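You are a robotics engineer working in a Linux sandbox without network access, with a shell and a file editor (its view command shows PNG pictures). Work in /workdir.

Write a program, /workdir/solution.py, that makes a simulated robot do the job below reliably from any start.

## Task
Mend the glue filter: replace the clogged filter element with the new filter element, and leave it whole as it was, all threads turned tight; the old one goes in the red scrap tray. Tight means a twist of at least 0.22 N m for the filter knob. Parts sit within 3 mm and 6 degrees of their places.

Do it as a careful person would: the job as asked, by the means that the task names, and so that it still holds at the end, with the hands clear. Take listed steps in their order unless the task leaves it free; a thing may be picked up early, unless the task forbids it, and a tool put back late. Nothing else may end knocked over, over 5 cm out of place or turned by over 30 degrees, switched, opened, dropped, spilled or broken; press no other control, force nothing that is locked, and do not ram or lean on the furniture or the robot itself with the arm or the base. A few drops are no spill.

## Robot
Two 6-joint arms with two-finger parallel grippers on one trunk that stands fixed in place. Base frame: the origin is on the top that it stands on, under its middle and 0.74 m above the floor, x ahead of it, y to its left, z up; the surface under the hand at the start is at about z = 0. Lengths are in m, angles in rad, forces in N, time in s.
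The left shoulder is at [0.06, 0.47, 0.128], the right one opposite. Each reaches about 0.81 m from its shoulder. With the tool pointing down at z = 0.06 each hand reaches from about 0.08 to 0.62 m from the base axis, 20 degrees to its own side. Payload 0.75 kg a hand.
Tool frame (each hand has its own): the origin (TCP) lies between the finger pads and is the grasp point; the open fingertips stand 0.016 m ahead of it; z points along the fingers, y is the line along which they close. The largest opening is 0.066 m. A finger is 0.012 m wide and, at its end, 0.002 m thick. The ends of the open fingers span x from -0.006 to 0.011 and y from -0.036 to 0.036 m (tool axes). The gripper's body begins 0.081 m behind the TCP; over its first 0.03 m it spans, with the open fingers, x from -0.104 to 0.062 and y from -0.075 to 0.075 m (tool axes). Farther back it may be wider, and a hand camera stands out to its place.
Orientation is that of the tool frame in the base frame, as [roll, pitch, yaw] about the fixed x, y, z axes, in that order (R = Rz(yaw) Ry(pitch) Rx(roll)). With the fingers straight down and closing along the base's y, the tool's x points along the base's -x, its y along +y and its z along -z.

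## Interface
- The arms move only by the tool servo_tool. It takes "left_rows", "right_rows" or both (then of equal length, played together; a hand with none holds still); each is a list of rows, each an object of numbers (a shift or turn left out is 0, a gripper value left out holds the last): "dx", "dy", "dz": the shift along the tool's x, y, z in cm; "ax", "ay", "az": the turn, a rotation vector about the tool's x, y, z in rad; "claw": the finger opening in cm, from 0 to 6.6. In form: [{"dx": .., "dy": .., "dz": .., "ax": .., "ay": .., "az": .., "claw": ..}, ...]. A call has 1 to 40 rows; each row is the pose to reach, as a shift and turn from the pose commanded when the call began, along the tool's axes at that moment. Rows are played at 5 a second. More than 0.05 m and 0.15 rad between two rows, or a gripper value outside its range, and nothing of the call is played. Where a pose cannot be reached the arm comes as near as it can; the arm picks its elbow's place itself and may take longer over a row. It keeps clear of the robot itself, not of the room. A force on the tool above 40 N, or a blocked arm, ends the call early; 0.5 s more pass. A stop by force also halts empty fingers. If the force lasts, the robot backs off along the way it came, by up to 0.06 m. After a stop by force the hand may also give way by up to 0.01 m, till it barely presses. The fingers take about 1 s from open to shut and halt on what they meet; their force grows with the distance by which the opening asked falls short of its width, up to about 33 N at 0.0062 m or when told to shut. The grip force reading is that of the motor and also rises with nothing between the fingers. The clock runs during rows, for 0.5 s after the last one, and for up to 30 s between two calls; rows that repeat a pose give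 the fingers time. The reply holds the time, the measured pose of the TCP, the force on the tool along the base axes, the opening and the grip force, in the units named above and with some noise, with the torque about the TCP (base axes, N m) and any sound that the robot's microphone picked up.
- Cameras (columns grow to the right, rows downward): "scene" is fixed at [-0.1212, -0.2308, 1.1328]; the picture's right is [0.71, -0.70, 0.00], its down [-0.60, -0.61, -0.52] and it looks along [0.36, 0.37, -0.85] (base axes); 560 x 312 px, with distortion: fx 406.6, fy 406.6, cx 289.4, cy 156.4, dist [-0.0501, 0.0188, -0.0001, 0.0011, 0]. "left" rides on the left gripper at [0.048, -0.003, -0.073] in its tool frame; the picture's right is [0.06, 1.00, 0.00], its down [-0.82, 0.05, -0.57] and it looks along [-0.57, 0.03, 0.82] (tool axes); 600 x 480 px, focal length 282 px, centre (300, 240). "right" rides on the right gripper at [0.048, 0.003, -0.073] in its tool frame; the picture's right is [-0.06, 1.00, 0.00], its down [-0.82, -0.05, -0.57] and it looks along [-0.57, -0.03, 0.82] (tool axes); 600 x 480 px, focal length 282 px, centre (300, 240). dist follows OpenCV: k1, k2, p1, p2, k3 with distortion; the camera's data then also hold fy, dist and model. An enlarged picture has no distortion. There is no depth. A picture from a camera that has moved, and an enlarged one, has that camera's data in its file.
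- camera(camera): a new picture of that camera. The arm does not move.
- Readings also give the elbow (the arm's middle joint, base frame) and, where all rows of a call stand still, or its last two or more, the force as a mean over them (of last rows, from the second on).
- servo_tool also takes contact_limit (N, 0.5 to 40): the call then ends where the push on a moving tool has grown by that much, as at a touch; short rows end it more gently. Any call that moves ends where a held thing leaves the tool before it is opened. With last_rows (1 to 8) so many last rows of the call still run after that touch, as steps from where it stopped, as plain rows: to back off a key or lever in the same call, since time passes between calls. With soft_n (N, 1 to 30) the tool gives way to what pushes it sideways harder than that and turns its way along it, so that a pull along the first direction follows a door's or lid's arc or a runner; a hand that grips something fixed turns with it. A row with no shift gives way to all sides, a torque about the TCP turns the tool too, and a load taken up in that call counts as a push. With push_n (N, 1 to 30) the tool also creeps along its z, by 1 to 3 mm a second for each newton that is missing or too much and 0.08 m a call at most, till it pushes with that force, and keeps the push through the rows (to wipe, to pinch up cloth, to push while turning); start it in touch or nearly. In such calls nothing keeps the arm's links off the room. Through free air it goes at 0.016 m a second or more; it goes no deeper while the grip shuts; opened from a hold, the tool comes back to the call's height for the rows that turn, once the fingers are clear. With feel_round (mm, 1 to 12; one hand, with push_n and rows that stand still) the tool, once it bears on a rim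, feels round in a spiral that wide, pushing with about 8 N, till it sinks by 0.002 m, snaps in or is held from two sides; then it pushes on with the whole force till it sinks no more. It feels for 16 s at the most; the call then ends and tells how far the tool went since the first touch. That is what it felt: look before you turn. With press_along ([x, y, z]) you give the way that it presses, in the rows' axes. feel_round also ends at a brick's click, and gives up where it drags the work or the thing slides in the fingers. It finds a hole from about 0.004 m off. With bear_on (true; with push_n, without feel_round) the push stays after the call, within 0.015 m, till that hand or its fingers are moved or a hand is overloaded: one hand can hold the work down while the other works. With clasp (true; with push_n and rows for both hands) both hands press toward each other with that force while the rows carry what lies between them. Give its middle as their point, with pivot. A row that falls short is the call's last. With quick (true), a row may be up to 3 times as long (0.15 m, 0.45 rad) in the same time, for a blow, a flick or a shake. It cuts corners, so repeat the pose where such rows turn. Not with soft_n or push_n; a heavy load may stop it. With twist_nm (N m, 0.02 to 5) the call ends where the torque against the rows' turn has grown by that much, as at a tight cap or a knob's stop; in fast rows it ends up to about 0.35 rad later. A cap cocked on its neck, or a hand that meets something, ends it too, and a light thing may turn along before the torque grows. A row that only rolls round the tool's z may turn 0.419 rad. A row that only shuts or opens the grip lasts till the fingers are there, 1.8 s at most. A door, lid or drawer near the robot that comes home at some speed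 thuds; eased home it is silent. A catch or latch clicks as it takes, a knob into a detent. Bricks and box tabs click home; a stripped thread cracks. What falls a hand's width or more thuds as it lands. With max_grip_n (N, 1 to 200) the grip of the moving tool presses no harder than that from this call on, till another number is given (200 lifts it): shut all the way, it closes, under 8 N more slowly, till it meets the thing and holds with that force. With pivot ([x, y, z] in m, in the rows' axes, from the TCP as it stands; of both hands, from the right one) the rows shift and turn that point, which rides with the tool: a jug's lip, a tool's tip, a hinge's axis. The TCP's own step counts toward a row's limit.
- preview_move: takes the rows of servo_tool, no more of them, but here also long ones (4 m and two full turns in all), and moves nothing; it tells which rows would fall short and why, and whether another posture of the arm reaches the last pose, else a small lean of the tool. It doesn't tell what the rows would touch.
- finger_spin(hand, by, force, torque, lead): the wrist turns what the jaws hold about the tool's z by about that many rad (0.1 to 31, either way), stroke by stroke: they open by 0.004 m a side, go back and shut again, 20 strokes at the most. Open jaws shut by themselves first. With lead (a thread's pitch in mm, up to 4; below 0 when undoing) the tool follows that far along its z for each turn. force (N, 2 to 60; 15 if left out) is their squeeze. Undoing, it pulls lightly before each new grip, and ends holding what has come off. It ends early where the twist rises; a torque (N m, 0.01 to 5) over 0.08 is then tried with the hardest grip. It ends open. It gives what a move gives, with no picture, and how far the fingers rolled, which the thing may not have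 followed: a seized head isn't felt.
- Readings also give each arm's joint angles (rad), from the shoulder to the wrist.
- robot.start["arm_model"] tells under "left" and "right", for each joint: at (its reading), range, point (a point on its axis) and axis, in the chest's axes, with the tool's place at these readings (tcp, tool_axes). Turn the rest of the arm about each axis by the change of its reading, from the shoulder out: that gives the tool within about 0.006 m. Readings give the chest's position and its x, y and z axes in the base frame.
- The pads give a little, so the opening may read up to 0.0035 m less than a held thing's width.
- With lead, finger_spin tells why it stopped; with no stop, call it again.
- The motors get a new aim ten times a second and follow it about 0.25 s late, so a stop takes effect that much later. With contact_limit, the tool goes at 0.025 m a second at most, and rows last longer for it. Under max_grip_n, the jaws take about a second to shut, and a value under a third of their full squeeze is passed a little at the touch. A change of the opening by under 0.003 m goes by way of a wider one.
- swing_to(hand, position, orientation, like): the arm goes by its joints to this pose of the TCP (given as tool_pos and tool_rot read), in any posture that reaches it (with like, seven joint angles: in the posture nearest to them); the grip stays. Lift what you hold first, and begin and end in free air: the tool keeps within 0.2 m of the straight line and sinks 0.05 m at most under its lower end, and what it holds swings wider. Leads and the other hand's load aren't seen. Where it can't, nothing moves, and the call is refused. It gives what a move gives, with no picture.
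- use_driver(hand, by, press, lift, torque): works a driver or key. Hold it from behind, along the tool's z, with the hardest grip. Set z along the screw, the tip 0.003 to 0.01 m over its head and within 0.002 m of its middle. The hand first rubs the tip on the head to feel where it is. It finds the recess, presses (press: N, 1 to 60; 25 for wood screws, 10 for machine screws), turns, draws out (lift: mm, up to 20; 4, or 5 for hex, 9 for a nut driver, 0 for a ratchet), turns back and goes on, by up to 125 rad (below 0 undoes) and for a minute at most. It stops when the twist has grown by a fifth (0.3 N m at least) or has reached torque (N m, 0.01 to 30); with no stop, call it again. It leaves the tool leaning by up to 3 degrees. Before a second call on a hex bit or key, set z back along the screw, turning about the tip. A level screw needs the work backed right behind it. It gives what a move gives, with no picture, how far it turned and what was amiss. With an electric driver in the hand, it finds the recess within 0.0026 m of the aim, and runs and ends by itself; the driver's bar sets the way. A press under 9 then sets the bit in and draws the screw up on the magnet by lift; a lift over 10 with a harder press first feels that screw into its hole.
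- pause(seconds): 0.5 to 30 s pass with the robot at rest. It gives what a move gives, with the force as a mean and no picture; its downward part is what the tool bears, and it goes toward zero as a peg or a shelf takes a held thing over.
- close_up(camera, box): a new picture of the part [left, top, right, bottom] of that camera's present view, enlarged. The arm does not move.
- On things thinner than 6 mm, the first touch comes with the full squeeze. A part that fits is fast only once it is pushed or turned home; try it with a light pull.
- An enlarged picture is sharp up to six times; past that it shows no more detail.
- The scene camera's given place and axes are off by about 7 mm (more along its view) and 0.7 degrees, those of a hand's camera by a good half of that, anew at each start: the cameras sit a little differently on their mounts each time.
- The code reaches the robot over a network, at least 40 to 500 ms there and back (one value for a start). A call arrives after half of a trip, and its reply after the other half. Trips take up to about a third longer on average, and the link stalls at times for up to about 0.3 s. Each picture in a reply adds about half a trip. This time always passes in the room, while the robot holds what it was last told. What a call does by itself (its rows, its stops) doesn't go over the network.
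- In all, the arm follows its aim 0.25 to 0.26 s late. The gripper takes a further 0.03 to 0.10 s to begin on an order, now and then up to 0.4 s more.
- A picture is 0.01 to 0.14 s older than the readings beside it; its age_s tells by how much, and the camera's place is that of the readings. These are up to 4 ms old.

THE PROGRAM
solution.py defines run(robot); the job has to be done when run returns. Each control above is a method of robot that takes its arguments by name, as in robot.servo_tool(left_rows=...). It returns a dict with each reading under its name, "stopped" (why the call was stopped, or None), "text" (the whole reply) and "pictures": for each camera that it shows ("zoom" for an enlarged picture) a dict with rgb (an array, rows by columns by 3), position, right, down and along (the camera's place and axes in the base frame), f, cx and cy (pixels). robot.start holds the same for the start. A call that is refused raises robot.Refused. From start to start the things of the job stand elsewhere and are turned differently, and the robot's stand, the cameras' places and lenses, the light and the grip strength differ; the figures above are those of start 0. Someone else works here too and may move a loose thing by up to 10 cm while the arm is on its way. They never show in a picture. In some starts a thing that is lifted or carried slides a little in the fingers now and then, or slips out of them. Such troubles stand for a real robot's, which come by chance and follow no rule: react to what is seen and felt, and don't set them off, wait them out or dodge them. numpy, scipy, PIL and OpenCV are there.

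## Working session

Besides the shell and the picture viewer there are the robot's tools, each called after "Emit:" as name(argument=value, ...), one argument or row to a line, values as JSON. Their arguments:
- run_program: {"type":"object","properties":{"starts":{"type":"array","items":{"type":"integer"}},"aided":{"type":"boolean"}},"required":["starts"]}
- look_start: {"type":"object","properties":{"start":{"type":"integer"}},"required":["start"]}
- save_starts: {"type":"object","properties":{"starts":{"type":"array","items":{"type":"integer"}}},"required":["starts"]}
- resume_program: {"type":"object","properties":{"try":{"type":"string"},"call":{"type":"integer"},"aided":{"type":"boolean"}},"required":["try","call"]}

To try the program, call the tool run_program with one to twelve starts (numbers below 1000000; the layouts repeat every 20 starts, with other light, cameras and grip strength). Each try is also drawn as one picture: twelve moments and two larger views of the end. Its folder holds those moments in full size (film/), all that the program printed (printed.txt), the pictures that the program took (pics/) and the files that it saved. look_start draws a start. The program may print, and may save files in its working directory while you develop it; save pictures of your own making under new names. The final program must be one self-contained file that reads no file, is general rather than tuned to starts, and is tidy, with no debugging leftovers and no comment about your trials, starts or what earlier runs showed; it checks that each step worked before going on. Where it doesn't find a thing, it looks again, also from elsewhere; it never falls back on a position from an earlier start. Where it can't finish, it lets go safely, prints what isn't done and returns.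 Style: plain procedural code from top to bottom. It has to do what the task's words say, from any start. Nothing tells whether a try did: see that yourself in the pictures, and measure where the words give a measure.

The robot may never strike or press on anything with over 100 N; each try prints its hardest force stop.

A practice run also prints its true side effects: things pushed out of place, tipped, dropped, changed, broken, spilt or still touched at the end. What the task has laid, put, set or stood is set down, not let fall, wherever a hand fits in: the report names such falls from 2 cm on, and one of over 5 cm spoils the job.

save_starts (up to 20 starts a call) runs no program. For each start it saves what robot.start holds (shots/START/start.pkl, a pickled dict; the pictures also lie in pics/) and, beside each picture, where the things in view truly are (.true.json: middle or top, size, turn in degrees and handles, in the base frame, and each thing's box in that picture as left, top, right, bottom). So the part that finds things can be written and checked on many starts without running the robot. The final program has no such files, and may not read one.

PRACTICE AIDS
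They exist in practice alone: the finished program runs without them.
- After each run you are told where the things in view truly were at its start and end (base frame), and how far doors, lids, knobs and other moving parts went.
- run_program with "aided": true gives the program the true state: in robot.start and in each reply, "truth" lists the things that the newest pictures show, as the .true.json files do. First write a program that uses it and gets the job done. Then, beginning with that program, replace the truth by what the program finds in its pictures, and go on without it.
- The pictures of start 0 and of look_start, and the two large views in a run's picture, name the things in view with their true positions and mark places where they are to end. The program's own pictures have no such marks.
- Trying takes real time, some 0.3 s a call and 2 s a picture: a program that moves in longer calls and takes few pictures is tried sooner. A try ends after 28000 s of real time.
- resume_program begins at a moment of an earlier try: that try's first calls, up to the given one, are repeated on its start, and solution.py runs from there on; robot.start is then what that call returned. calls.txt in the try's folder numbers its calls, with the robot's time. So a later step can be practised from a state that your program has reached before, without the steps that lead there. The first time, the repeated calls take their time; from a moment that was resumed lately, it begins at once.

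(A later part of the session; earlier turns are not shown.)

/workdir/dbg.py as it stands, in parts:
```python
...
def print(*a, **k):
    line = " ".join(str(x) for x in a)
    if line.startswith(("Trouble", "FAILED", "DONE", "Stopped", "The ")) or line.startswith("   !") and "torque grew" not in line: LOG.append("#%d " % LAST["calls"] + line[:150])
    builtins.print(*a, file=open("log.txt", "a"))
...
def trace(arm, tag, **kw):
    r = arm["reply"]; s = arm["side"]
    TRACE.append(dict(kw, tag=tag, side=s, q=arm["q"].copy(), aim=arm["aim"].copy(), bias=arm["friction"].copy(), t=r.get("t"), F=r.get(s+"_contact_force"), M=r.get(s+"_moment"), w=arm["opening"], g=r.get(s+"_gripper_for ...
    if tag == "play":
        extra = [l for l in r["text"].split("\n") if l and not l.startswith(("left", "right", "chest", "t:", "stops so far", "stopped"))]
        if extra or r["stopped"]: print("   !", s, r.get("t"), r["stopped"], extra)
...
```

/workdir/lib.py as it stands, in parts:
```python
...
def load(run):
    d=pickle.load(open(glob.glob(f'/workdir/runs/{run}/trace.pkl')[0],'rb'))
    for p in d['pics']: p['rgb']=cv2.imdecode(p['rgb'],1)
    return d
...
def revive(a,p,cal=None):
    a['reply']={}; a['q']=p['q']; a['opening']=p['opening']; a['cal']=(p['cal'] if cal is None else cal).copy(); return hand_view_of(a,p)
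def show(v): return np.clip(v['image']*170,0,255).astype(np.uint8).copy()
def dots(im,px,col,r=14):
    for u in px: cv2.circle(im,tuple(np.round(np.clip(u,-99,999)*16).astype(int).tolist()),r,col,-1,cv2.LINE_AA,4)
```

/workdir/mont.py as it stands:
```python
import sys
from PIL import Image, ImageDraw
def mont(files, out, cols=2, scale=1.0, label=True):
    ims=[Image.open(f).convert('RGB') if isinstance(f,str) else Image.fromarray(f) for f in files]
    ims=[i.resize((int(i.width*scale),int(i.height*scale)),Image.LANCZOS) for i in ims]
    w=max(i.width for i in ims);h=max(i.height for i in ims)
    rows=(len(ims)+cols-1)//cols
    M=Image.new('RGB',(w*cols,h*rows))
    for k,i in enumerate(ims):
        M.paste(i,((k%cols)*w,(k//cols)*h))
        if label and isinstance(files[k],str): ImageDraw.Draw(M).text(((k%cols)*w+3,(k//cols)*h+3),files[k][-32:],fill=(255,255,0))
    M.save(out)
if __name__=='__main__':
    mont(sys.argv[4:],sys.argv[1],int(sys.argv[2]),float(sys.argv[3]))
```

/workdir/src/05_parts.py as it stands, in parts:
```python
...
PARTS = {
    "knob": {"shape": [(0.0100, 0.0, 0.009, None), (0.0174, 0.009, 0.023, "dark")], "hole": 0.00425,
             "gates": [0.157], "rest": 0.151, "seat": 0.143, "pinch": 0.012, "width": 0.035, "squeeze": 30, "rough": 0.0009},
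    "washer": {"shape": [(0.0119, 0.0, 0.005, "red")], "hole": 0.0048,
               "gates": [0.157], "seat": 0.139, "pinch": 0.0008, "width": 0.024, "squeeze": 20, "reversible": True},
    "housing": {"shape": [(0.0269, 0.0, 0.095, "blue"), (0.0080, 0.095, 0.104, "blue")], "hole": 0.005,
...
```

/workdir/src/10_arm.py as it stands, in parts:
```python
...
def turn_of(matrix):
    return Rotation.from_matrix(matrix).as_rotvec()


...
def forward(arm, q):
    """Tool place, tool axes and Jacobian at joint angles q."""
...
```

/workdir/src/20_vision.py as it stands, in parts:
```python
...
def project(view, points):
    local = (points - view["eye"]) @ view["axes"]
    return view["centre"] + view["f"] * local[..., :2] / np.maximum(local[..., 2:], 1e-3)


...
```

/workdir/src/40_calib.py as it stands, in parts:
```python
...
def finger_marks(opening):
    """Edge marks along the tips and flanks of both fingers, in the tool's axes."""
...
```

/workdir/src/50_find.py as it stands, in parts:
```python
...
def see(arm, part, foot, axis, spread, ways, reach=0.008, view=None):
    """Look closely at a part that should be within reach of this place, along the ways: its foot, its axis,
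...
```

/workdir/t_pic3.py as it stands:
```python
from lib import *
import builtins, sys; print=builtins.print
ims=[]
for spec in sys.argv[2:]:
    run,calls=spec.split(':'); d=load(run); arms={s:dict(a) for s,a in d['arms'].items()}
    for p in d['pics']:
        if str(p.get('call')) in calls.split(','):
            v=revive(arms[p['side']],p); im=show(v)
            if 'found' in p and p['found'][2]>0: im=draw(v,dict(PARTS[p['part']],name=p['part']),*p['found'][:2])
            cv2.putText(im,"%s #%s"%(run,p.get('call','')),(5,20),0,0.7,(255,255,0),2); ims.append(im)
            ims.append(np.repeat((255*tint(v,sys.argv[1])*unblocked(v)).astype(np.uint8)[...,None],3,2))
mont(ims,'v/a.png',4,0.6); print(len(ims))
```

```bash
cd /workdir; sed -n '/test drops the disc/,$p' runs/036_start110/log.txt | grep -v -E "guess|ends" | cut -c1-190 | awk '{ if ($0 ~ /see #/) { match($0,/share [0-9.]+/); if (substr($0,RSTART+6,4)+0 > 0.55) print } else print }' | head -50; echo; sed -n '/test drops the new el/,/== putting on the new/p' runs/036_start111/log.txt | grep -v -E "guess|ends" | cut -c1-190 | head -90
```

```text
The test drops the disc from [0.146 0.021 0.173]
   ! left 657.3 None ['heard: thud']
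Trouble: the disc has left the fingers
  see #302 disc missing foot [84.8 12.9  9.6] moved [-0.8  0.1  2.6] tilt [0.2 0.2] share 0.85 TRUE [0.085, 0.014, 0.007] foot [0.0, 0.014] tilt 180
  see #306 disc missing foot [85.5 12.7  9.7] moved [ 0.7 -0.2 -6.8] tilt [-0.1  0.5] share 0.84 TRUE [0.085, 0.014, 0.007] foot [0.0, 0.014] tilt 180
  stock washer 0.71 [ 68. 157.   0.] 0.5
  see #311 disc missing foot [85.  12.9  9.6] moved [-1.1  0.2  2.6] tilt [-0.   0.2] share 0.92 TRUE [0.085, 0.014, 0.007] foot [0.0, 0.014] tilt 180
  see #316 disc missing foot [84.6 12.9  9.9] moved [-0.4 -0.  -6.7] tilt [-0.1  0.5] share 0.79 TRUE [0.085, 0.014, 0.007] foot [0.0, 0.014] tilt 180
  see #321 disc missing foot [84.8 13.   9.6] moved [-0.8  0.2  2.6] tilt [-0.   0.2] share 0.83 TRUE [0.085, 0.014, 0.007] foot [0.0, 0.014] tilt 180
  see #326 disc missing foot [85.3 12.8  9.7] moved [ 0.5 -0.2 -6.9] tilt [-0.1  0.5] share 0.72 TRUE [0.085, 0.014, 0.007] foot [0.0, 0.014] tilt 180
  see #329 disc missing foot [84.9 13.   9.6] moved [-1.1 -0.3  2.6] tilt [0.5 0.2] share 0.75 TRUE [0.085, 0.014, 0.007] foot [0.0, 0.014] tilt 180
  see #332 disc missing foot [374.   97.3  17. ] moved [ 2.2  1.1 10. ] tilt [-42.5   4. ] share 0.61 TRUE [0.085, 0.014, 0.007] foot [0.0, 0.014] tilt 180
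  see #334 disc missing foot [84.9 12.8  9.7] moved [-0.  -0.2 -6.9] tilt [-0.1  0.5] share 0.78 TRUE [0.085, 0.014, 0.007] foot [0.0, 0.014] tilt 180
  stock washer 0.79 [ 68. 158.  -0.] 0.1
  see #339 disc missing foot [85.1 13.1  9.7] moved [-1.1 -0.2  2.7] tilt [-0.   0.2] share 0.77 TRUE [0.085, 0.014, 0.007] foot [0.0, 0.014] tilt 180
  see #344 disc missing foot [85.1 12.7  9.8] moved [-0.  -0.4 -7. ] tilt [-0.1  0.5] share 0.90 TRUE [0.085, 0.014, 0.007] foot [0.0, 0.014] tilt 180
  stock washer 0.71 [ 67. 157.   0.] 0.3
  stock disc 0.51 [85. 13. -0.] 0.3
  see #348 disc on table foot [85.8 13.9  9.4] moved [0.7 0.9 9.4] tilt [-0.9  0.3] share 1.00 TRUE [0.085, 0.014, 0.007] foot [0.0, 0.014] tilt 180
   hover left t 774.1 miss [ 0.6  1.4 23.7] deg [ 0.3 -0.2  0. ] F [0.0, -0.8, 0.2]
   down left t 777.2 miss [-0.3  0.3  0.6] deg [ 0.1 -0.   0.1] F [-0.5, -0.5, -1.2]
   settled left t 777.2 miss [-0.3  0.3  0.6] deg [ 0.1 -0.   0.1] F [-0.5, -0.5, -1.2]
grip left t 778.6 p [87.7 12.9 25.4] tilt [-0.01 -0.33] w 13.7 g 20.2 F [0.1, 0.6, -0.6] M [-0.09, 0.04, 0.0] 
Trouble: the fingers did not close on the disc
  see #356 disc missing foot [86.3 14.8 22.9] moved [-2.1 -1.7 15.9] tilt [14.2 44.1] share 0.87 TRUE [0.088, 0.02, 0.012] foot [-0.013, 0.037] tilt 125
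  see #361 disc missing foot [86.2 16.  23.5] moved [-1.8 -4.2  4.7] tilt [14.2 43.9] share 0.68 TRUE [0.088, 0.02, 0.012] foot [-0.013, 0.037] tilt 125
  see #364 disc missing foot [89.2 14.7 23.4] moved [ 0.4 -2.2 16.4] tilt [13.8 44.1] share 0.78 TRUE [0.088, 0.02, 0.012] foot [-0.013, 0.037] tilt 125
  see #365 disc missing foot [89.  14.3 21.3] moved [50.3  6.5 14.3] tilt [13.6 44.3] share 0.64 TRUE [0.088, 0.02, 0.012] foot [-0.013, 0.037] tilt 125
  see #367 disc missing foot [370.4  96.9  24.3] moved [-1.6  0.8 17.3] tilt [-42.5   4.1] share 0.59 TRUE [0.088, 0.02, 0.012] foot [-0.013, 0.037] tilt 125
  see #369 disc missing foot [86.4 16.1 23.6] moved [-4.5 -4.   4.3] tilt [14.2 43.9] share 0.68 TRUE [0.088, 0.02, 0.012] foot [-0.013, 0.037] tilt 125
  see #371 disc missing foot [86.6 16.1 24. ] moved [-4.1 -3.6  6.8] tilt [14.3 43.9] share 0.67 TRUE [0.088, 0.02, 0.012] foot [-0.013, 0.037] tilt 125
  see #393 disc missing foot [84.3 -1.2 33.4] moved [ -6.5 -21.6  26.4] tilt [ 11.6 -33.8] share 0.83 TRUE [0.088, 0.02, 0.012] foot [-0.013, 0.037] tilt 125
  see #394 disc missing foot [85.6  7.8 23.2] moved [-50.1  39.3  16.2] tilt [22.1 36. ] share 0.89 TRUE [0.088, 0.02, 0.012] foot [-0.013, 0.037] tilt 125
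  see #395 disc missing foot [85.4  6.1 24.9] moved [-72.  -34.4  17.9] tilt [23.2 38.3] share 0.86 TRUE [0.088, 0.02, 0.012] foot [-0.013, 0.037] tilt 125
  see #399 disc missing foot [86.3 15.7 23.3] moved [-2.   3.5  4.8] tilt [14.2 43.9] share 0.68 TRUE [0.088, 0.02, 0.012] foot [-0.013, 0.037] tilt 125
  see #401 disc missing foot [86.4 15.6 23.2] moved [-1.8  4.8  2.7] tilt [14.2 43.9] share 0.66 TRUE [0.088, 0.02, 0.012] foot [-0.013, 0.037] tilt 125
  see #404 disc missing foot [88.  14.9 17.1] moved [  2.3  20.2 -21.8] tilt [-10.9  -7.7] share 0.91 TRUE [0.088, 0.02, 0.012] foot [-0.013, 0.037] tilt 125
  see #407 disc missing foot [87.5 10.4 21.6] moved [-0.1 -6.7 14.6] tilt [14.3 44.8] share 0.91 TRUE [0.088, 0.02, 0.012] foot [-0.013, 0.037] tilt 125
  see #408 disc missing foot [87.8  8.9 24.6] moved [-41.2  29.5  17.6] tilt [14.4 44.7] share 0.90 TRUE [0.088, 0.02, 0.012] foot [-0.013, 0.037] tilt 125
  see #409 disc missing foot [88.6  8.6 24.8] moved [-65.1 -16.7  17.8] tilt [29.3  1. ] share 0.66 TRUE [0.088, 0.02, 0.012] foot [-0.013, 0.037] tilt 125
  see #413 disc missing foot [86.2 15.8 23.1] moved [-3.1 -0.1  5.5] tilt [14.2 43.9] share 0.78 TRUE [0.088, 0.02, 0.012] foot [-0.013, 0.037] tilt 125
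Trouble: no arm can take the disc where it is
  see #416 disc missing foot [86.3 14.6 22.1] moved [-2.3 -1.9 15.1] tilt [14.2 44. ] share 0.82 TRUE [0.088, 0.02, 0.012] foot [-0.013, 0.037] tilt 125
  see #421 disc missing foot [86.3 16.  23.4] moved [-1.7 -3.9  5.5] tilt [14.2 43.9] share 0.68 TRUE [0.088, 0.02, 0.012] foot [-0.013, 0.037] tilt 125
  see #424 disc missing foot [89.4 14.7 23.6] moved [ 0.1 -2.  16.6] tilt [13.8 44.1] share 0.79 TRUE [0.088, 0.02, 0.012] foot [-0.013, 0.037] tilt 125
  see #429 disc missing foot [86.3 16.  22.8] moved [-4.8 -4.1  3.3] tilt [14.2 43.9] share 0.75 TRUE [0.088, 0.02, 0.012] foot [-0.013, 0.037] tilt 125
Trouble: no arm can take the disc where it is
  see #432 disc missing foot [86.3 14.6 22.4] moved [-2.5 -2.  15.4] tilt [14.2 44.1] share 0.82 TRUE [0.088, 0.02, 0.012] foot [-0.013, 0.037] tilt 125
  see #437 disc missing foot [86.4 16.  23.7] moved [-1.7 -3.9  5.5] tilt [14.2 43.9] share 0.66 TRUE [0.088, 0.02, 0.012] foot [-0.013, 0.037] tilt 125
  see #440 disc missing foot [89.  14.5 23.5] moved [ 0.2 -1.9 16.5] tilt [13.8 44.1] share 0.75 TRUE [0.088, 0.02, 0.012] foot [-0.013, 0.037] tilt 125

The test drops the new element from [ 0.21  -0.119  0.128]
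   ! right 586.1 None ['heard: thud']
Trouble: the new element has left the fingers
  see #266 new element missing foot [ 260.5 -123.9    0.8] moved [  5.8   1.9 -29.2] tilt [-11.7  -5.1] share 1.00 TRUE [0.229, -0.143, 0.03] foot [0.0, 0.06] tilt 0
  see #267 new element missing foot [ 457.2 -191.2   30. ] moved [0. 0. 0.] tilt [0. 0.] share 0.00 TRUE [0.229, -0.143, 0.03] foot [0.0, 0.06] tilt 0
  see #268 new element missing foot [235.   27.5 136.1] moved [ -39.  -139.8  106.1] tilt [ -5.2 -23.9] share 0.47 TRUE [0.229, -0.143, 0.03] foot [0.0, 0.06] tilt 0
  see #270 new element missing foot [ 248.6 -129.5    1. ] moved [ -5.8  -3.  -29.1] tilt [-0.  -0.3] share 0.67 TRUE [0.229, -0.143, 0.03] foot [0.0, 0.06] tilt 0
  stock housing 0.9 [267. 142.   0.] 7.8
  stock new element 0.78 [ 248. -130.    0.] 0.7
  stock knob 0.77 [139. 206.   0.] 9.4
  stock disc 0.53 [133. 237.  -0.] 80.0
  stock housing 0.91 [267. 142.   0.] 0.5
  stock new element 0.78 [ 248. -130.    0.] 0.1
  stock knob 0.78 [139. 206.   0.] 0.7
  see #276 new element on table foot [ 248.2 -129.3   -0.2] moved [ 0.3  0.4 -0.2] tilt [-0.2 -0.6] share 0.95 TRUE [0.229, -0.143, 0.03] foot [0.0, 0.06] tilt 0
   hover right t 619.7 miss [-0.2  0.3 35.9] deg [ 0.1  0.  -0.1] F [-0.3, -0.9, -0.9]
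   down right t 623.4 miss [-0.2 -0.3  0.6] deg [ 0.1  0.1 -0.3] F [-0.4, -1.0, -1.4]
   settled right t 623.4 miss [-0.2 -0.3  0.6] deg [ 0.1  0.1 -0.3] F [-0.4, -1.0, -1.4]
grip right t 625.1 p [ 247.2 -127.1   58.6] tilt [ 0.02 -0.16] w 31.4 g 15.7 F [-0.7, -1.7, 0.2] M [-0.02, 0.02, 0.02] 
  see #279 new element held foot [ 242.8 -127.8   -7.8] moved [-5.3  1.8 -7.8] tilt [6.4 4.3] share 0.48 TRUE [0.223, -0.142, 0.03] foot [0.0, 0.06] tilt 0
  hold [ 1.   4.4 66.5] [-4.8 -5.9]
lifted right t 627.4 p [ 246.5 -125.9   72.4] tilt [-0.17 -0.25] w 31.4 g 15.1 F [2.2, 3.5, 0.0] M [-0.09, 0.05, 0.01] 
  see #282 new element held foot [165.5  31.3 177.1] moved [-1.4 -1.4  3.4] tilt [ 0.6 -0.9] share 0.63 TRUE [0.141, 0.014, 0.211] foot [0.178, 0.244] tilt 8
  hold [ 2.3  5.1 62.9] [-4.6 -6.5]
   before right t 635.0 miss [-0.6 -0.   0.2] deg [-0.  -0.   0.1] F [0.4, 1.1, 0.4]
   settled right t 637.3 miss [-0.4 -0.2  0.5] deg [-0.1 -0.1  0.1] F [0.6, -1.8, -1.5]
   through right t 639.8 miss [-0.4  1.  -1.6] deg [ 0.1  0.1 -0. ] F [0.3, 6.3, 3.0]
  see #286 new element held foot [168.4  35.1 149.5] moved [ 0.4  0.3 -1.8] tilt [0.2 0.9] share 0.58 TRUE [0.144, 0.019, 0.185] foot [0.153, 0.218] tilt 8
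  hold [ 2.1  5.  64.7] [-5.5 -6.4]
   before right t 644.6 miss [3.9 1.2 1.6] deg [ 0.4 -0.4 -0.2] F [3.7, 7.6, 1.9]
   settled right t 656.7 miss [3.3 0.6 1.2] deg [ 0.3 -0.7 -0.3] F [4.5, 6.0, 1.1]
   through right t 659.2 miss [2.6 0.9 3.2] deg [ 0.7 -0.6  0. ] F [4.2, 3.9, 0.1]
  see #294 new element held foot [170.4  30.4  53.2] moved [-1.3 -5.1  5. ] tilt [0.2 1.4] share 0.56 TRUE [0.147, 0.017, 0.084] foot [0.052, 0.116] tilt 7
  hold [ 6.7  4.6 59.2] [-7.6 -6.7]
   before right t 661.4 miss [ 1.3 -0.5 -0.6] deg [-0.3 -0.3 -0.1] F [3.3, 0.0, 1.2]
   settled right t 673.1 miss [ 1.3 -1.1 -0.5] deg [-1.2  0.2 -0.3] F [3.5, -0.3, -0.3]
   through right t 675.4 miss [ 1.3 -0.   6.2] deg [ 0.5 -0.2 -0.1] F [2.8, -2.9, 2.4]
  see #302 new element held foot [169.1  34.1  50.8] moved [-1.2 -1.6 -0.3] tilt [1.  1.7] share 0.55 TRUE [0.146, 0.021, 0.082] foot [0.05, 0.113] tilt 7
  hold [ 8.5  5.5 59.2] [-10.1  -7.4]
   before right t 677.5 miss [ 1.9  1.1 -1.2] deg [ 0.1 -0.2  0.2] F [3.2, 0.1, -1.8]
   settled right t 689.0 miss [2.2 0.1 1. ] deg [-0.2 -0.3 -0.1] F [5.0, 3.6, 0.7]
   through right t 691.6 miss [1.5 1.7 4.6] deg [ 0.6 -0.2 -0.2] F [3.9, -0.2, 0.8]
  see #310 new element held foot [168.6  33.   50.9] moved [-1.2 -1.5  1.3] tilt [1.2 0.1] share 0.53 TRUE [0.146, 0.02, 0.081] foot [0.049, 0.113] tilt 6
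  hold [10.   6.1 57.5] [-11.   -8.6]
   before right t 693.7 miss [ 3.  -0.1  1.4] deg [-0.  -0.3 -0.5] F [4.7, 1.2, 1.7]
   settled right t 705.2 miss [ 2.8 -0.3  0.1] deg [-0.9  0.   0. ] F [6.2, 2.4, 0.8]
   through right t 707.8 miss [ 2.7 -0.3  7.4] deg [ 0.8 -0.5 -0.2] F [6.6, -2.7, 1.9]
  see #318 new element held foot [169.3  32.8  53.5] moved [-1.  -1.7  1. ] tilt [0.1 0.2] share 0.55 TRUE [0.146, 0.02, 0.082] foot [0.05, 0.114] tilt 7
  hold [11.7  6.5 56. ] [-12.1  -8.9]
   before right t 709.8 miss [-0.7 -0.4  0.5] deg [-0.1  0.  -0.2] F [4.8, 2.0, 2.4]
   settled right t 721.5 miss [-0.5 -0.5  0.7] deg [-0.2  0.1  0.1] F [4.1, -0.1, -0.1]
   through right t 724.1 miss [-0.6  0.7  1.6] deg [ 0.2 -0.1  0.2] F [3.5, -2.8, -1.7]
  see #326 new element held foot [168.   32.9  47.1] moved [-1.5 -1.4  0.5] tilt [ 1.3 -0.7] share 0.53 TRUE [0.146, 0.021, 0.076] foot [0.044, 0.108] tilt 6
  hold [13.2  7.5 55. ] [-11.8 -10.3]
Trouble: the new element does not go over the rod
  see #329 new element held foot [161.3  36.1 165.6] moved [ 1.9  1.1 -2.3] tilt [-1.6 -1.4] share 0.57 TRUE [0.137, 0.023, 0.197] foot [0.164, 0.229] tilt 8
  hold [12.2  6.4 57.8] [-10.1  -8.6]
   before right t 734.5 miss [-7.6  0.7 -1.9] deg [-0.   0.6  0.6] F [0.5, -0.3, -0.6]
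   settled right t 746.2 miss [-1.2  0.1 -3. ] deg [-0.5  0.5  0.2] F [0.7, -1.8, -2.3]
   through right t 748.3 miss [-3.9  1.  -1. ] deg [0.  0.1 0.2] F [0.4, 5.8, 2.7]
  see #337 new element held foot [164.1  34.4 153.2] moved [-0.3 -0.3  1.2] tilt [0.4 0. ] share 0.55 TRUE [0.141, 0.022, 0.182] foot [0.15, 0.215] tilt 7
  hold [12.4  6.5 56.5] [-10.1  -8.9]
   before right t 753.2 miss [ 1.3 -1.   1.1] deg [ 0.2  0.  -0.1] F [1.5, -1.5, -1.5]
   settled right t 764.8 miss [ 1.2 -0.8  0.5] deg [ 0.1 -0.  -0.2] F [3.0, -2.3, -1.6]
   through right t 767.3 miss [ 1.  -0.6  1.9] deg [ 0.2 -0.3 -0.1] F [3.1, -5.3, -3.4]
  see #345 new element held foot [167.8  32.6  48.7] moved [-1.9 -0.6  1.8] tilt [1.8 0. ] share 0.51 TRUE [0.146, 0.021, 0.077] foot [0.045, 0.109] tilt 6
  hold [13.   7.9 54.3] [-10.7 -10.8]
   before right t 769.4 miss [-0.  -2.4 -3.4] deg [-0.7  0.1 -0.4] F [2.7, -2.4, -0.8]
   settled right t 781.0 miss [ 0.6 -2.  -2.2] deg [-0.2  0.6 -0. ] F [2.2, -6.8, -3.9]
   through right t 783.3 miss [ 1.2 -1.3  2.5] deg [ 0.   0.  -0.2] F [2.7, -5.0, 1.0]
  see #353 new element held foot [167.8  32.9  47.4] moved [-2.1 -1.  -0.2] tilt [ 2.  -0.3] share 0.50 TRUE [0.146, 0.022, 0.076] foot [0.043, 0.108] tilt 6
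  hold [14.4  9.7 53.8] [-10.8 -12.8]
   before right t 785.4 miss [ 0.4 -0.7 -1.6] deg [-0.1  0.3 -0.5] F [2.4, -1.8, -0.8]
   settled right t 797.2 miss [ 0.8 -0.3 -0.2] deg [0.3 0.3 0.1] F [2.0, 0.3, 1.9]
   through right t 799.5 miss [0.7 0.1 7. ] deg [ 0.7 -0.3 -0. ] F [1.7, -6.6, 2.1]
  see #361 new element held foot [168.5  33.1  50.8] moved [-0.7  0.  -1.2] tilt [-4.4  2.7] share 0.78 TRUE [0.146, 0.022, 0.08] foot [0.048, 0.113] tilt 6
  hold [14.8 10.7 54.8] [-13.3  -8.1]
   before right t 801.6 miss [-1.   0.9  3.6] deg [0.9 0.1 0.2] F [-1.4, 0.3, -1.2]
   settled right t 813.3 miss [-2.1  0.7  0. ] deg [ 0.3 -0.2 -0.1] F [0.1, -1.9, -2.2]
   through right t 815.9 miss [-1.3  1.8  0.8] deg [0.7 0.3 0. ] F [1.0, 1.1, -1.2]
  see #369 new element held foot [168.2  32.4  45.6] moved [ 2.7 -4.1 -0.2] tilt [-4.   3.4] share 0.88 TRUE [0.146, 0.022, 0.075] foot [0.042, 0.107] tilt 6
  hold [18.3  7.1 54.6] [-16.4  -3. ]
   seat right t 818.4 miss [-0.8  0.1  2. ] deg [ 0.5 -0.1  0.2] F [0.6, -2.8, -1.4]
  see #373 new element on rod foot [169.   33.1  44.2] moved [  0.5  -0.6 -55.8] tilt [-0.1 -0.1] share 0.74 TRUE [0.148, 0.02, 0.073] foot [0.043, 0.103] tilt 0
== putting on the new element: call 373
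```

```bash
cd /workdir; grep -E "cal |white" runs/036_start111/log.txt | cut -c1-220; python3 t_pic3.py blue 036_start111:276,279,282,286 036_start110:348,356
```

```text
white [182. 172. 151.] [189.     179.6577 158.1234]
right cal [   0.5   -1.3   -6.6  -18.1  -25.7    4.4   -9.8   11.8   -3.1    5.9   -4.7    3.1   -6.1    1.7   -2.4   -3.1   -0.1    8.9   11.     2.1   -3.2 1569.3] 0.9918918918918919 8
white [182. 170. 152.] [190.1853 177.8299 160.1573]
left cal [   2.6   11.3 -152.8  -11.    67.1    3.3    3.3  -16.7   -5.7   -4.     5.7   -6.9    7.1    4.4  -16.7  -13.5    0.5    7.9   -6.1    0.5    0.4 1619.7] 0.9924528301886792 8
12
```

View /workdir/v/a.png

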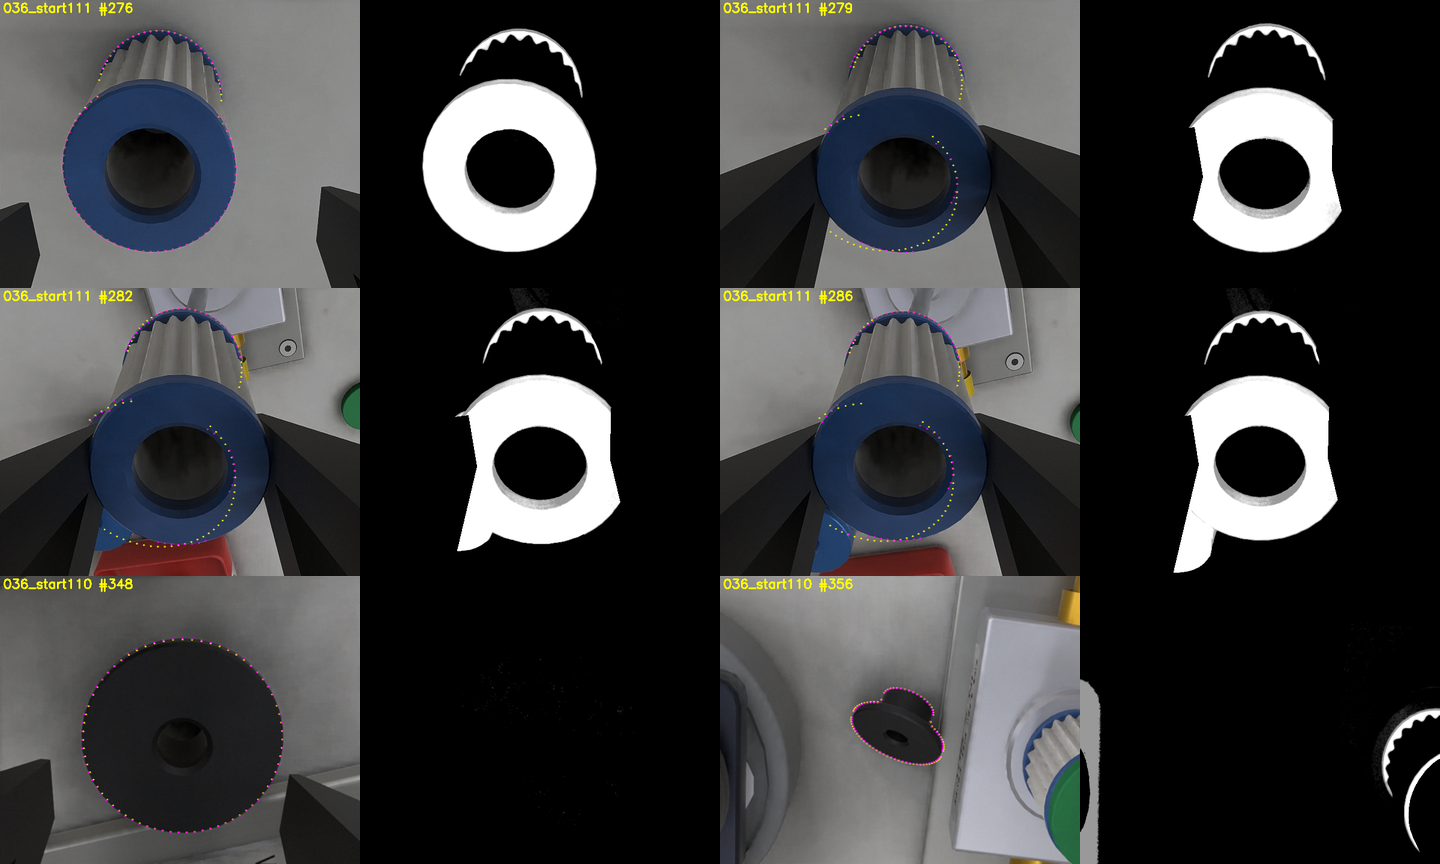

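```bash
cd /workdir; cat > t_x.py <<'EOF'
from lib import *
import builtins, sys, lib; print=builtins.print
lib.note=lambda *a: None
d=load('036_start111'); arms={s:dict(a) for s,a in d['arms'].items()}; P=dict(PARTS['new element'],name='new element'); ims=[]
first=[p for p in d['pics'] if p['side']=='right'][1]
for p in [first]+[p for p in d['pics'] if p.get('call') in (276,279)]:
    v=revive(arms['right'],p,d['arms']['right']['cal']); place,axes=v['tool']; im=show(v)
    dots(im,project(v,place+finger_marks(v['opening'])[:,0]@axes.T),(255,255,0),30); ims.append(im)
    if 'guess' in p:
        f=see(arms['right'],P,*p['guess'],(0.002,0.002,0.05),np.eye(3)[:2],0.01,v)
        print(p['call'],f,axes.T@(f[0]-place),axes.T@f[1], v['opening'])
mont(ims,'v/a.png',3,0.8)
EOF
python3 t_x.py; grep -h " cal " runs/03[2-6]*/log.txt | awk '{gsub(/[\[\]]/," "); print $1, "shift", $11,$12,$13, "slack", $22,$23}' | sort -k7 -n | awk 'function a(x){return x<0?-x:x} a($7)>1.2||a($8)>1.2'; grep -h " cal " runs/03[2-6]*/log.txt | wc -l
```

```text
276 (array([ 0.2482, -0.1293, -0.0001]), array([-0.0035, -0.012 ,  0.9999]), np.float64(0.9540229885057471)) [ 0.0049 -0.0064  0.0934] [ 0.0005  0.0163 -0.9999] 0.0491
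279 (array([ 0.2428, -0.1289, -0.0001]), array([-0.0082, -0.0134,  0.9999]), np.float64(0.963855421686747)) [ 0.0038 -0.0008  0.0587] [ 0.0065  0.0199 -0.9998] 0.0314
right shift -1.3 2.9 -2.1 slack -0.1 -1.3
right shift -2.8 4.1 -3.9 slack 0.2 -1.6
right shift -1. 0. -1.7 slack 1.5 0.5
right shift -1.8 -1. -8.3 slack 1.5 0.7
right shift 4.3 -1. -5.2 slack 1.5 -0.7
right shift -3.1 5.9 -4.7 slack 2.1 -3.2
82
```

View /workdir/v/a.png

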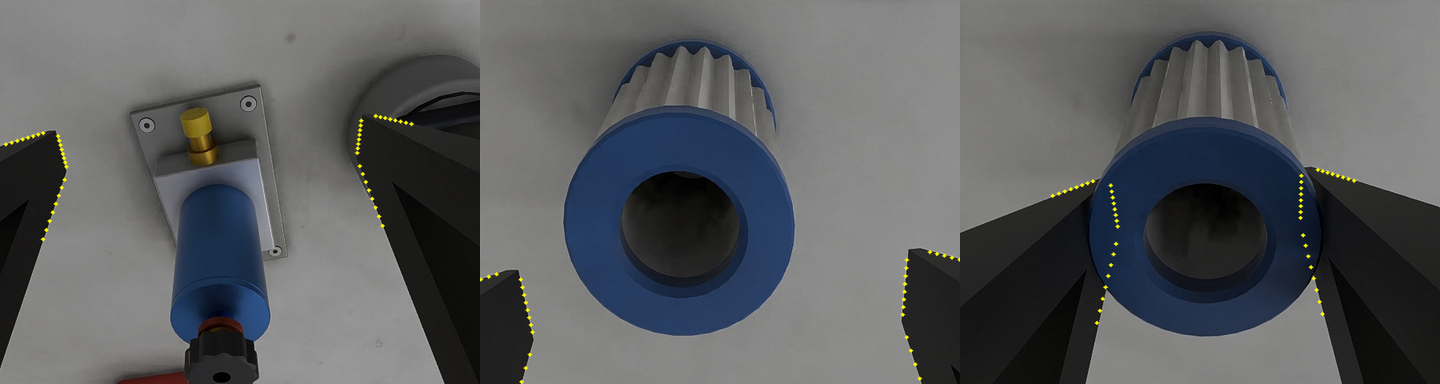

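```bash
cd /workdir; python3 - <<'EOF'
import pickle, numpy as np
np.set_printoptions(precision=4, suppress=True, linewidth=200)
d=pickle.load(open('/workdir/runs/036_start111/trace.pkl','rb'))
for e in d['trace']:
    if e['tag']=='play' and 605<=e['t']<=630: print(e['side'],e['t'],e['pose'][0],e['pose'][1][:,0],e['pose'][1][:,1],e['F'],e['q'],e['w'])
for p in d['pics']:
    if p.get('call') in (276,279): print(p['t'],p['q'],p['guess'],p['held'] and p['held']['foot'])
EOF
```

```text
right 606.8 [ 0.1958 -0.231   0.2857] [-0.4921 -0.8706  0.002 ] [-0.8706  0.4921 -0.0033] [1.2, 1.3, 0.4] [ 1.1191 -0.3138  1.7091 -0.0106  1.7721  0.0846] 0.0658
right 613.9 [ 0.2509 -0.1261  0.137 ] [-0.1094 -0.994  -0.0003] [-0.994   0.1094  0.0016] [1.0, 1.1, 0.1] [ 1.1031  0.0953  1.765  -0.0064  1.3042 -0.3295] 0.0491
right 616.7 [ 0.2482 -0.1265  0.134 ] [-0.1064 -0.9943  0.0006] [-0.9943  0.1064  0.0017] [1.9, 3.1, -0.2] [ 1.1092  0.0936  1.7778 -0.0067  1.2941 -0.3263] 0.0491
right 619.7 [ 0.2482 -0.1266  0.0937] [-0.1056 -0.9944 -0.0023] [-0.9944  0.1056  0.0007] [-0.3, -0.9, -0.9] [ 1.1076  0.1383  1.862  -0.0072  1.162  -0.3269] 0.0491
right 623.4 [ 0.2481 -0.1272  0.0584] [-0.1089 -0.994  -0.0023] [-0.9941  0.1089  0.0014] [-0.4, -1.0, -1.4] [ 1.1054  0.1906  1.9211 -0.0074  1.0506 -0.3243] 0.0491
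right 625.1 [ 0.2472 -0.1271  0.0586] [-0.1078 -0.9942  0.0027] [-0.9942  0.1078 -0.0006] [-0.7, -1.7, 0.2] [ 1.1095  0.1915  1.9192 -0.0115  1.0558 -0.3191] 0.0314
right 627.4 [ 0.2465 -0.1259  0.0724] [-0.1091 -0.994   0.0046] [-0.994   0.1091  0.0025] [2.2, 3.5, 0.0] [ 1.1121  0.1732  1.8928 -0.0085  1.1033 -0.3174] 0.0314
619.7 [ 1.112   0.1341  1.8686  0.0102  1.1554 -0.33  ] (array([ 0.2478, -0.1298,  0.    ]), array([0., 0., 1.])) None
625.1 [ 1.1121  0.1875  1.9246  0.0079  1.0492 -0.3262] (array([ 0.2481, -0.1297, -0.    ]), array([0., 0., 1.])) [ 0.0022 -0.0011  0.0586]
```

```bash
cd /workdir; cat > t_x.py <<'EOF'
from lib import *
import builtins, sys, lib; print=builtins.print
for run in sys.argv[1:]:
    d=pickle.load(open(f'runs/{run}/trace.pkl','rb')); out=[]
    for side in ('left','right'):
        a=d['arms'][side]; T={e['t']:e['q'] for e in d['trace'] if e['side']==side}; offs=[]
        for p in d['pics']:
            if p['side']==side and p['t'] in T:
                p0,r0,_=forward(a,T[p['t']]); p1,r1,_=forward(a,p['q']); offs.append(np.r_[r0.T@(p1-p0)*1000,turn_of(r0.T@r1)*1000])
        out.append('%s %s sd %s mount %s'%(side,np.round(np.median(offs,0),1),np.round(np.std(offs,0).max(),1),np.round(a['mount'][0]*1000,1)))
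    print(run,' | '.join(out))
EOF
python3 t_x.py $(cd runs; ls -d 032* 035* 036* | while read r; do [ -f $r/trace.pkl ] && echo $r; done)
```

```text
032_start25 left [ 0.2  0.6 -0.3 -1.7  0.3 -0.7] sd 0.9 mount [ 47.4  -2.9 -72.5] | right [-1.6  0.4 -0.1  1.1  1.7 -0.1] sd 0.8 mount [ 48.9   3.4 -72.5]
032_start28 left [ 0.2  0.2  0.  -0.8 -0.1  0.1] sd 0.7 mount [ 47.5  -2.8 -72.9] | right [-0.7  0.6  0.1  0.   0.4 -0.2] sd 0.9 mount [ 48.5   3.2 -72.8]
032_start30 left [-0.1 -0.3 -0.   1.  -0.  -0.4] sd 0.8 mount [ 48.   -2.7 -72.8] | right [ 1.2  0.3 -0.2  0.4 -1.1  0.4] sd 1.0 mount [ 47.1   2.2 -72.6]
032_start31 left [-0.4  0.4 -0.2  0.8 -1.   0.7] sd 0.7 mount [ 47.7  -3.3 -72.6] | right [-0.7 -1.2  0.   0.3 -0.3  0.3] sd 0.6 mount [ 48.4   3.9 -72. ]
032_start32 left [-0.6  0.6  0.1 -3.4 -0.6 -0.1] sd 1.0 mount [ 48.   -3.5 -72.9] | right [ 0.4 -1.5  0.3 -0.3  3.1 -0.5] sd 0.8 mount [ 46.8   3.6 -73. ]
032_start33 left [-0.4 -0.2  0.3  1.  -0.3  0.2] sd 0.9 mount [ 48.1  -3.1 -73.1] | right [ 0.7 -1.3 -0.4 -0.3 -1.4 -0.4] sd 0.7 mount [ 46.6   3.  -72.5]
032_start35 left [ 0.3  0.  -0.3 -0.6  0.1  0.7] sd 0.7 mount [ 47.5  -2.6 -72.6] | right [-0.3  1.3  0.1 -1.5  0.5 -1. ] sd 0.7 mount [ 48.5   2.5 -72.8]
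032_start40 left [-0.3  0.1 -0.  -2.2  1.  -0.2] sd 1.3 mount [ 48.1  -3.  -72.8] | right [ 0.7 -1.3 -0.1  2.4  1.8 -0.1] sd 1.1 mount [ 46.9   3.2 -72.7]
032_start45 left [-0.7 -0.6 -0.2  2.7  0.4  0.7] sd 1.1 mount [ 48.3  -2.9 -72.6] | right [ 0.6 -1.2  0.3  0.7 -1.8 -0.1] sd 1.1 mount [ 46.7   3.1 -73.1]
032_start50 left [-0.4 -0.2 -0.2  0.  -0.2  0.1] sd 0.8 mount [ 48.1  -2.9 -72.7] | right [ 0.6 -0.9 -0.1  0.2 -0.7 -0.1] sd 0.7 mount [ 47.    3.  -72.7]
035_start101 left [ 0.  -0.5 -0.4  0.3  0.2  0. ] sd 0.9 mount [ 48.   -2.6 -72.5] | right [ 1.2  0.2  0.1  0.4 -0.9  0.3] sd 0.8 mount [ 47.4   2.1 -73. ]
035_start104 left [-0.3 -0.4 -0.4  1.1 -0.8 -0.9] sd 0.9 mount [ 48.1  -2.8 -72.5] | right [ 1.3 -0.4 -0.  -0.4 -0.5  0.8] sd 0.7 mount [ 46.8   2.3 -72.7]
035_start106 left [ 0.3 -0.2 -0.1  0.5  0.1 -0.9] sd 1.2 mount [ 47.7  -2.4 -72.8] | right [ 0.2  1.1 -0.1  0.7 -1.  -0.1] sd 1.6 mount [ 48.2   2.3 -72.7]
035_start107 left [ 0.2  0.3 -0.  -1.   0.9  0.1] sd 1.0 mount [ 47.4  -2.9 -72.8] | right [-1.2  0.2  0.3  1.8 -0.3  0.7] sd 0.8 mount [ 48.5   3.4 -73. ]
035_start108 left [ 0.3 -0.3 -0.2 -0.7  0.3  0.2] sd 0.7 mount [ 47.7  -2.6 -72.6] | right [ 0.8  0.8 -0.2 -0.5 -1.6 -0.7] sd 0.9 mount [ 47.7   1.9 -72.7]
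035_start109 left [-0.5 -0.1  0.1  1.4  0.3  0.9] sd 0.8 mount [ 48.1  -3.2 -72.9] | right [ 0.6 -1.3  0.1  1.  -1.3 -0.3] sd 1.0 mount [ 46.9   3.2 -72.9]
035_start45 left [-0.7 -0.6 -0.2  2.7  0.4  0.8] sd 1.1 mount [ 48.3  -2.9 -72.6] | right [ 0.7 -1.4  0.3 -0.2 -2.7 -0.3] sd 0.9 mount [ 46.7   3.1 -73.1]
036_start102 left [-0.7 -0.  -0.1 -0.3 -1.  -0.8] sd 0.7 mount [ 48.2  -3.1 -72.7] | right [ 0.5 -1.3 -0.1 -1.3 -0.3 -0.8] sd 0.9 mount [ 46.5   3.3 -72.7]
036_start103 left [ 0.   0.4  0.1  0.2 -0.9  0.3] sd 1.0 mount [ 47.6  -3.  -73. ] | right [-1.   0.8 -0.  -0.7 -0.6  0.6] sd 0.7 mount [ 48.8   3.  -72.8]
036_start105 left [ 0.3 -0.2 -0.1  0.1 -0.6 -0.3] sd 0.8 mount [ 47.7  -2.6 -72.8] | right [ 0.8  1.4 -0.2 -0.8 -0.9  0.6] sd 0.9 mount [ 47.9   1.8 -72.6]
036_start110 left [-0.1 -0.4 -0.4 -1.4 -2.6 -1.1] sd 1.2 mount [ 47.9  -2.6 -72.5] | right [ 1.6  0.3  0.2 -2.9  0.3  0.3] sd 1.1 mount [ 47.1   2.  -72.9]
036_start111 left [ 0.7 -0.4  0.1  1.  -0.4  0.2] sd 0.6 mount [ 47.4  -2.3 -72.9] | right [ -1.1   4.3   0.1 -14.8  -9.4  -0.6] sd 1.2 mount [ 49.3  -0.2 -73.3]
036_start112 left [ 0.4  0.3  0.1  0.6  1.7 -0.1] sd 1.1 mount [ 47.2  -2.9 -72.8] | right [-1.4  0.   0.2 -0.5 -0.2 -1.1] sd 0.7 mount [ 48.6   3.8 -72.9]
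036_start113 left [-0.6 -0.3 -0.1 -1.4 -2.4  0.3] sd 1.3 mount [ 48.2  -2.9 -72.8] | right [ 1.1 -0.8 -0.2 -1.5  0.1 -0.2] sd 1.6 mount [ 46.5   2.5 -72.7]
036_start114 left [ 0.3  0.2 -0.1  1.5 -0.7  0.2] sd 1.5 mount [ 47.2  -3.  -72.8] | right [-1.6 -0.1 -0.3  1.1 -1.7 -0.2] sd 1.4 mount [ 48.8   3.6 -72.7]
```

Emit:
save_starts(
  starts=[111],
)

```text
shots/111: start.pkl, pics/000_scene.true.json, pics/000_right.true.json, pics/000_left.true.json
```

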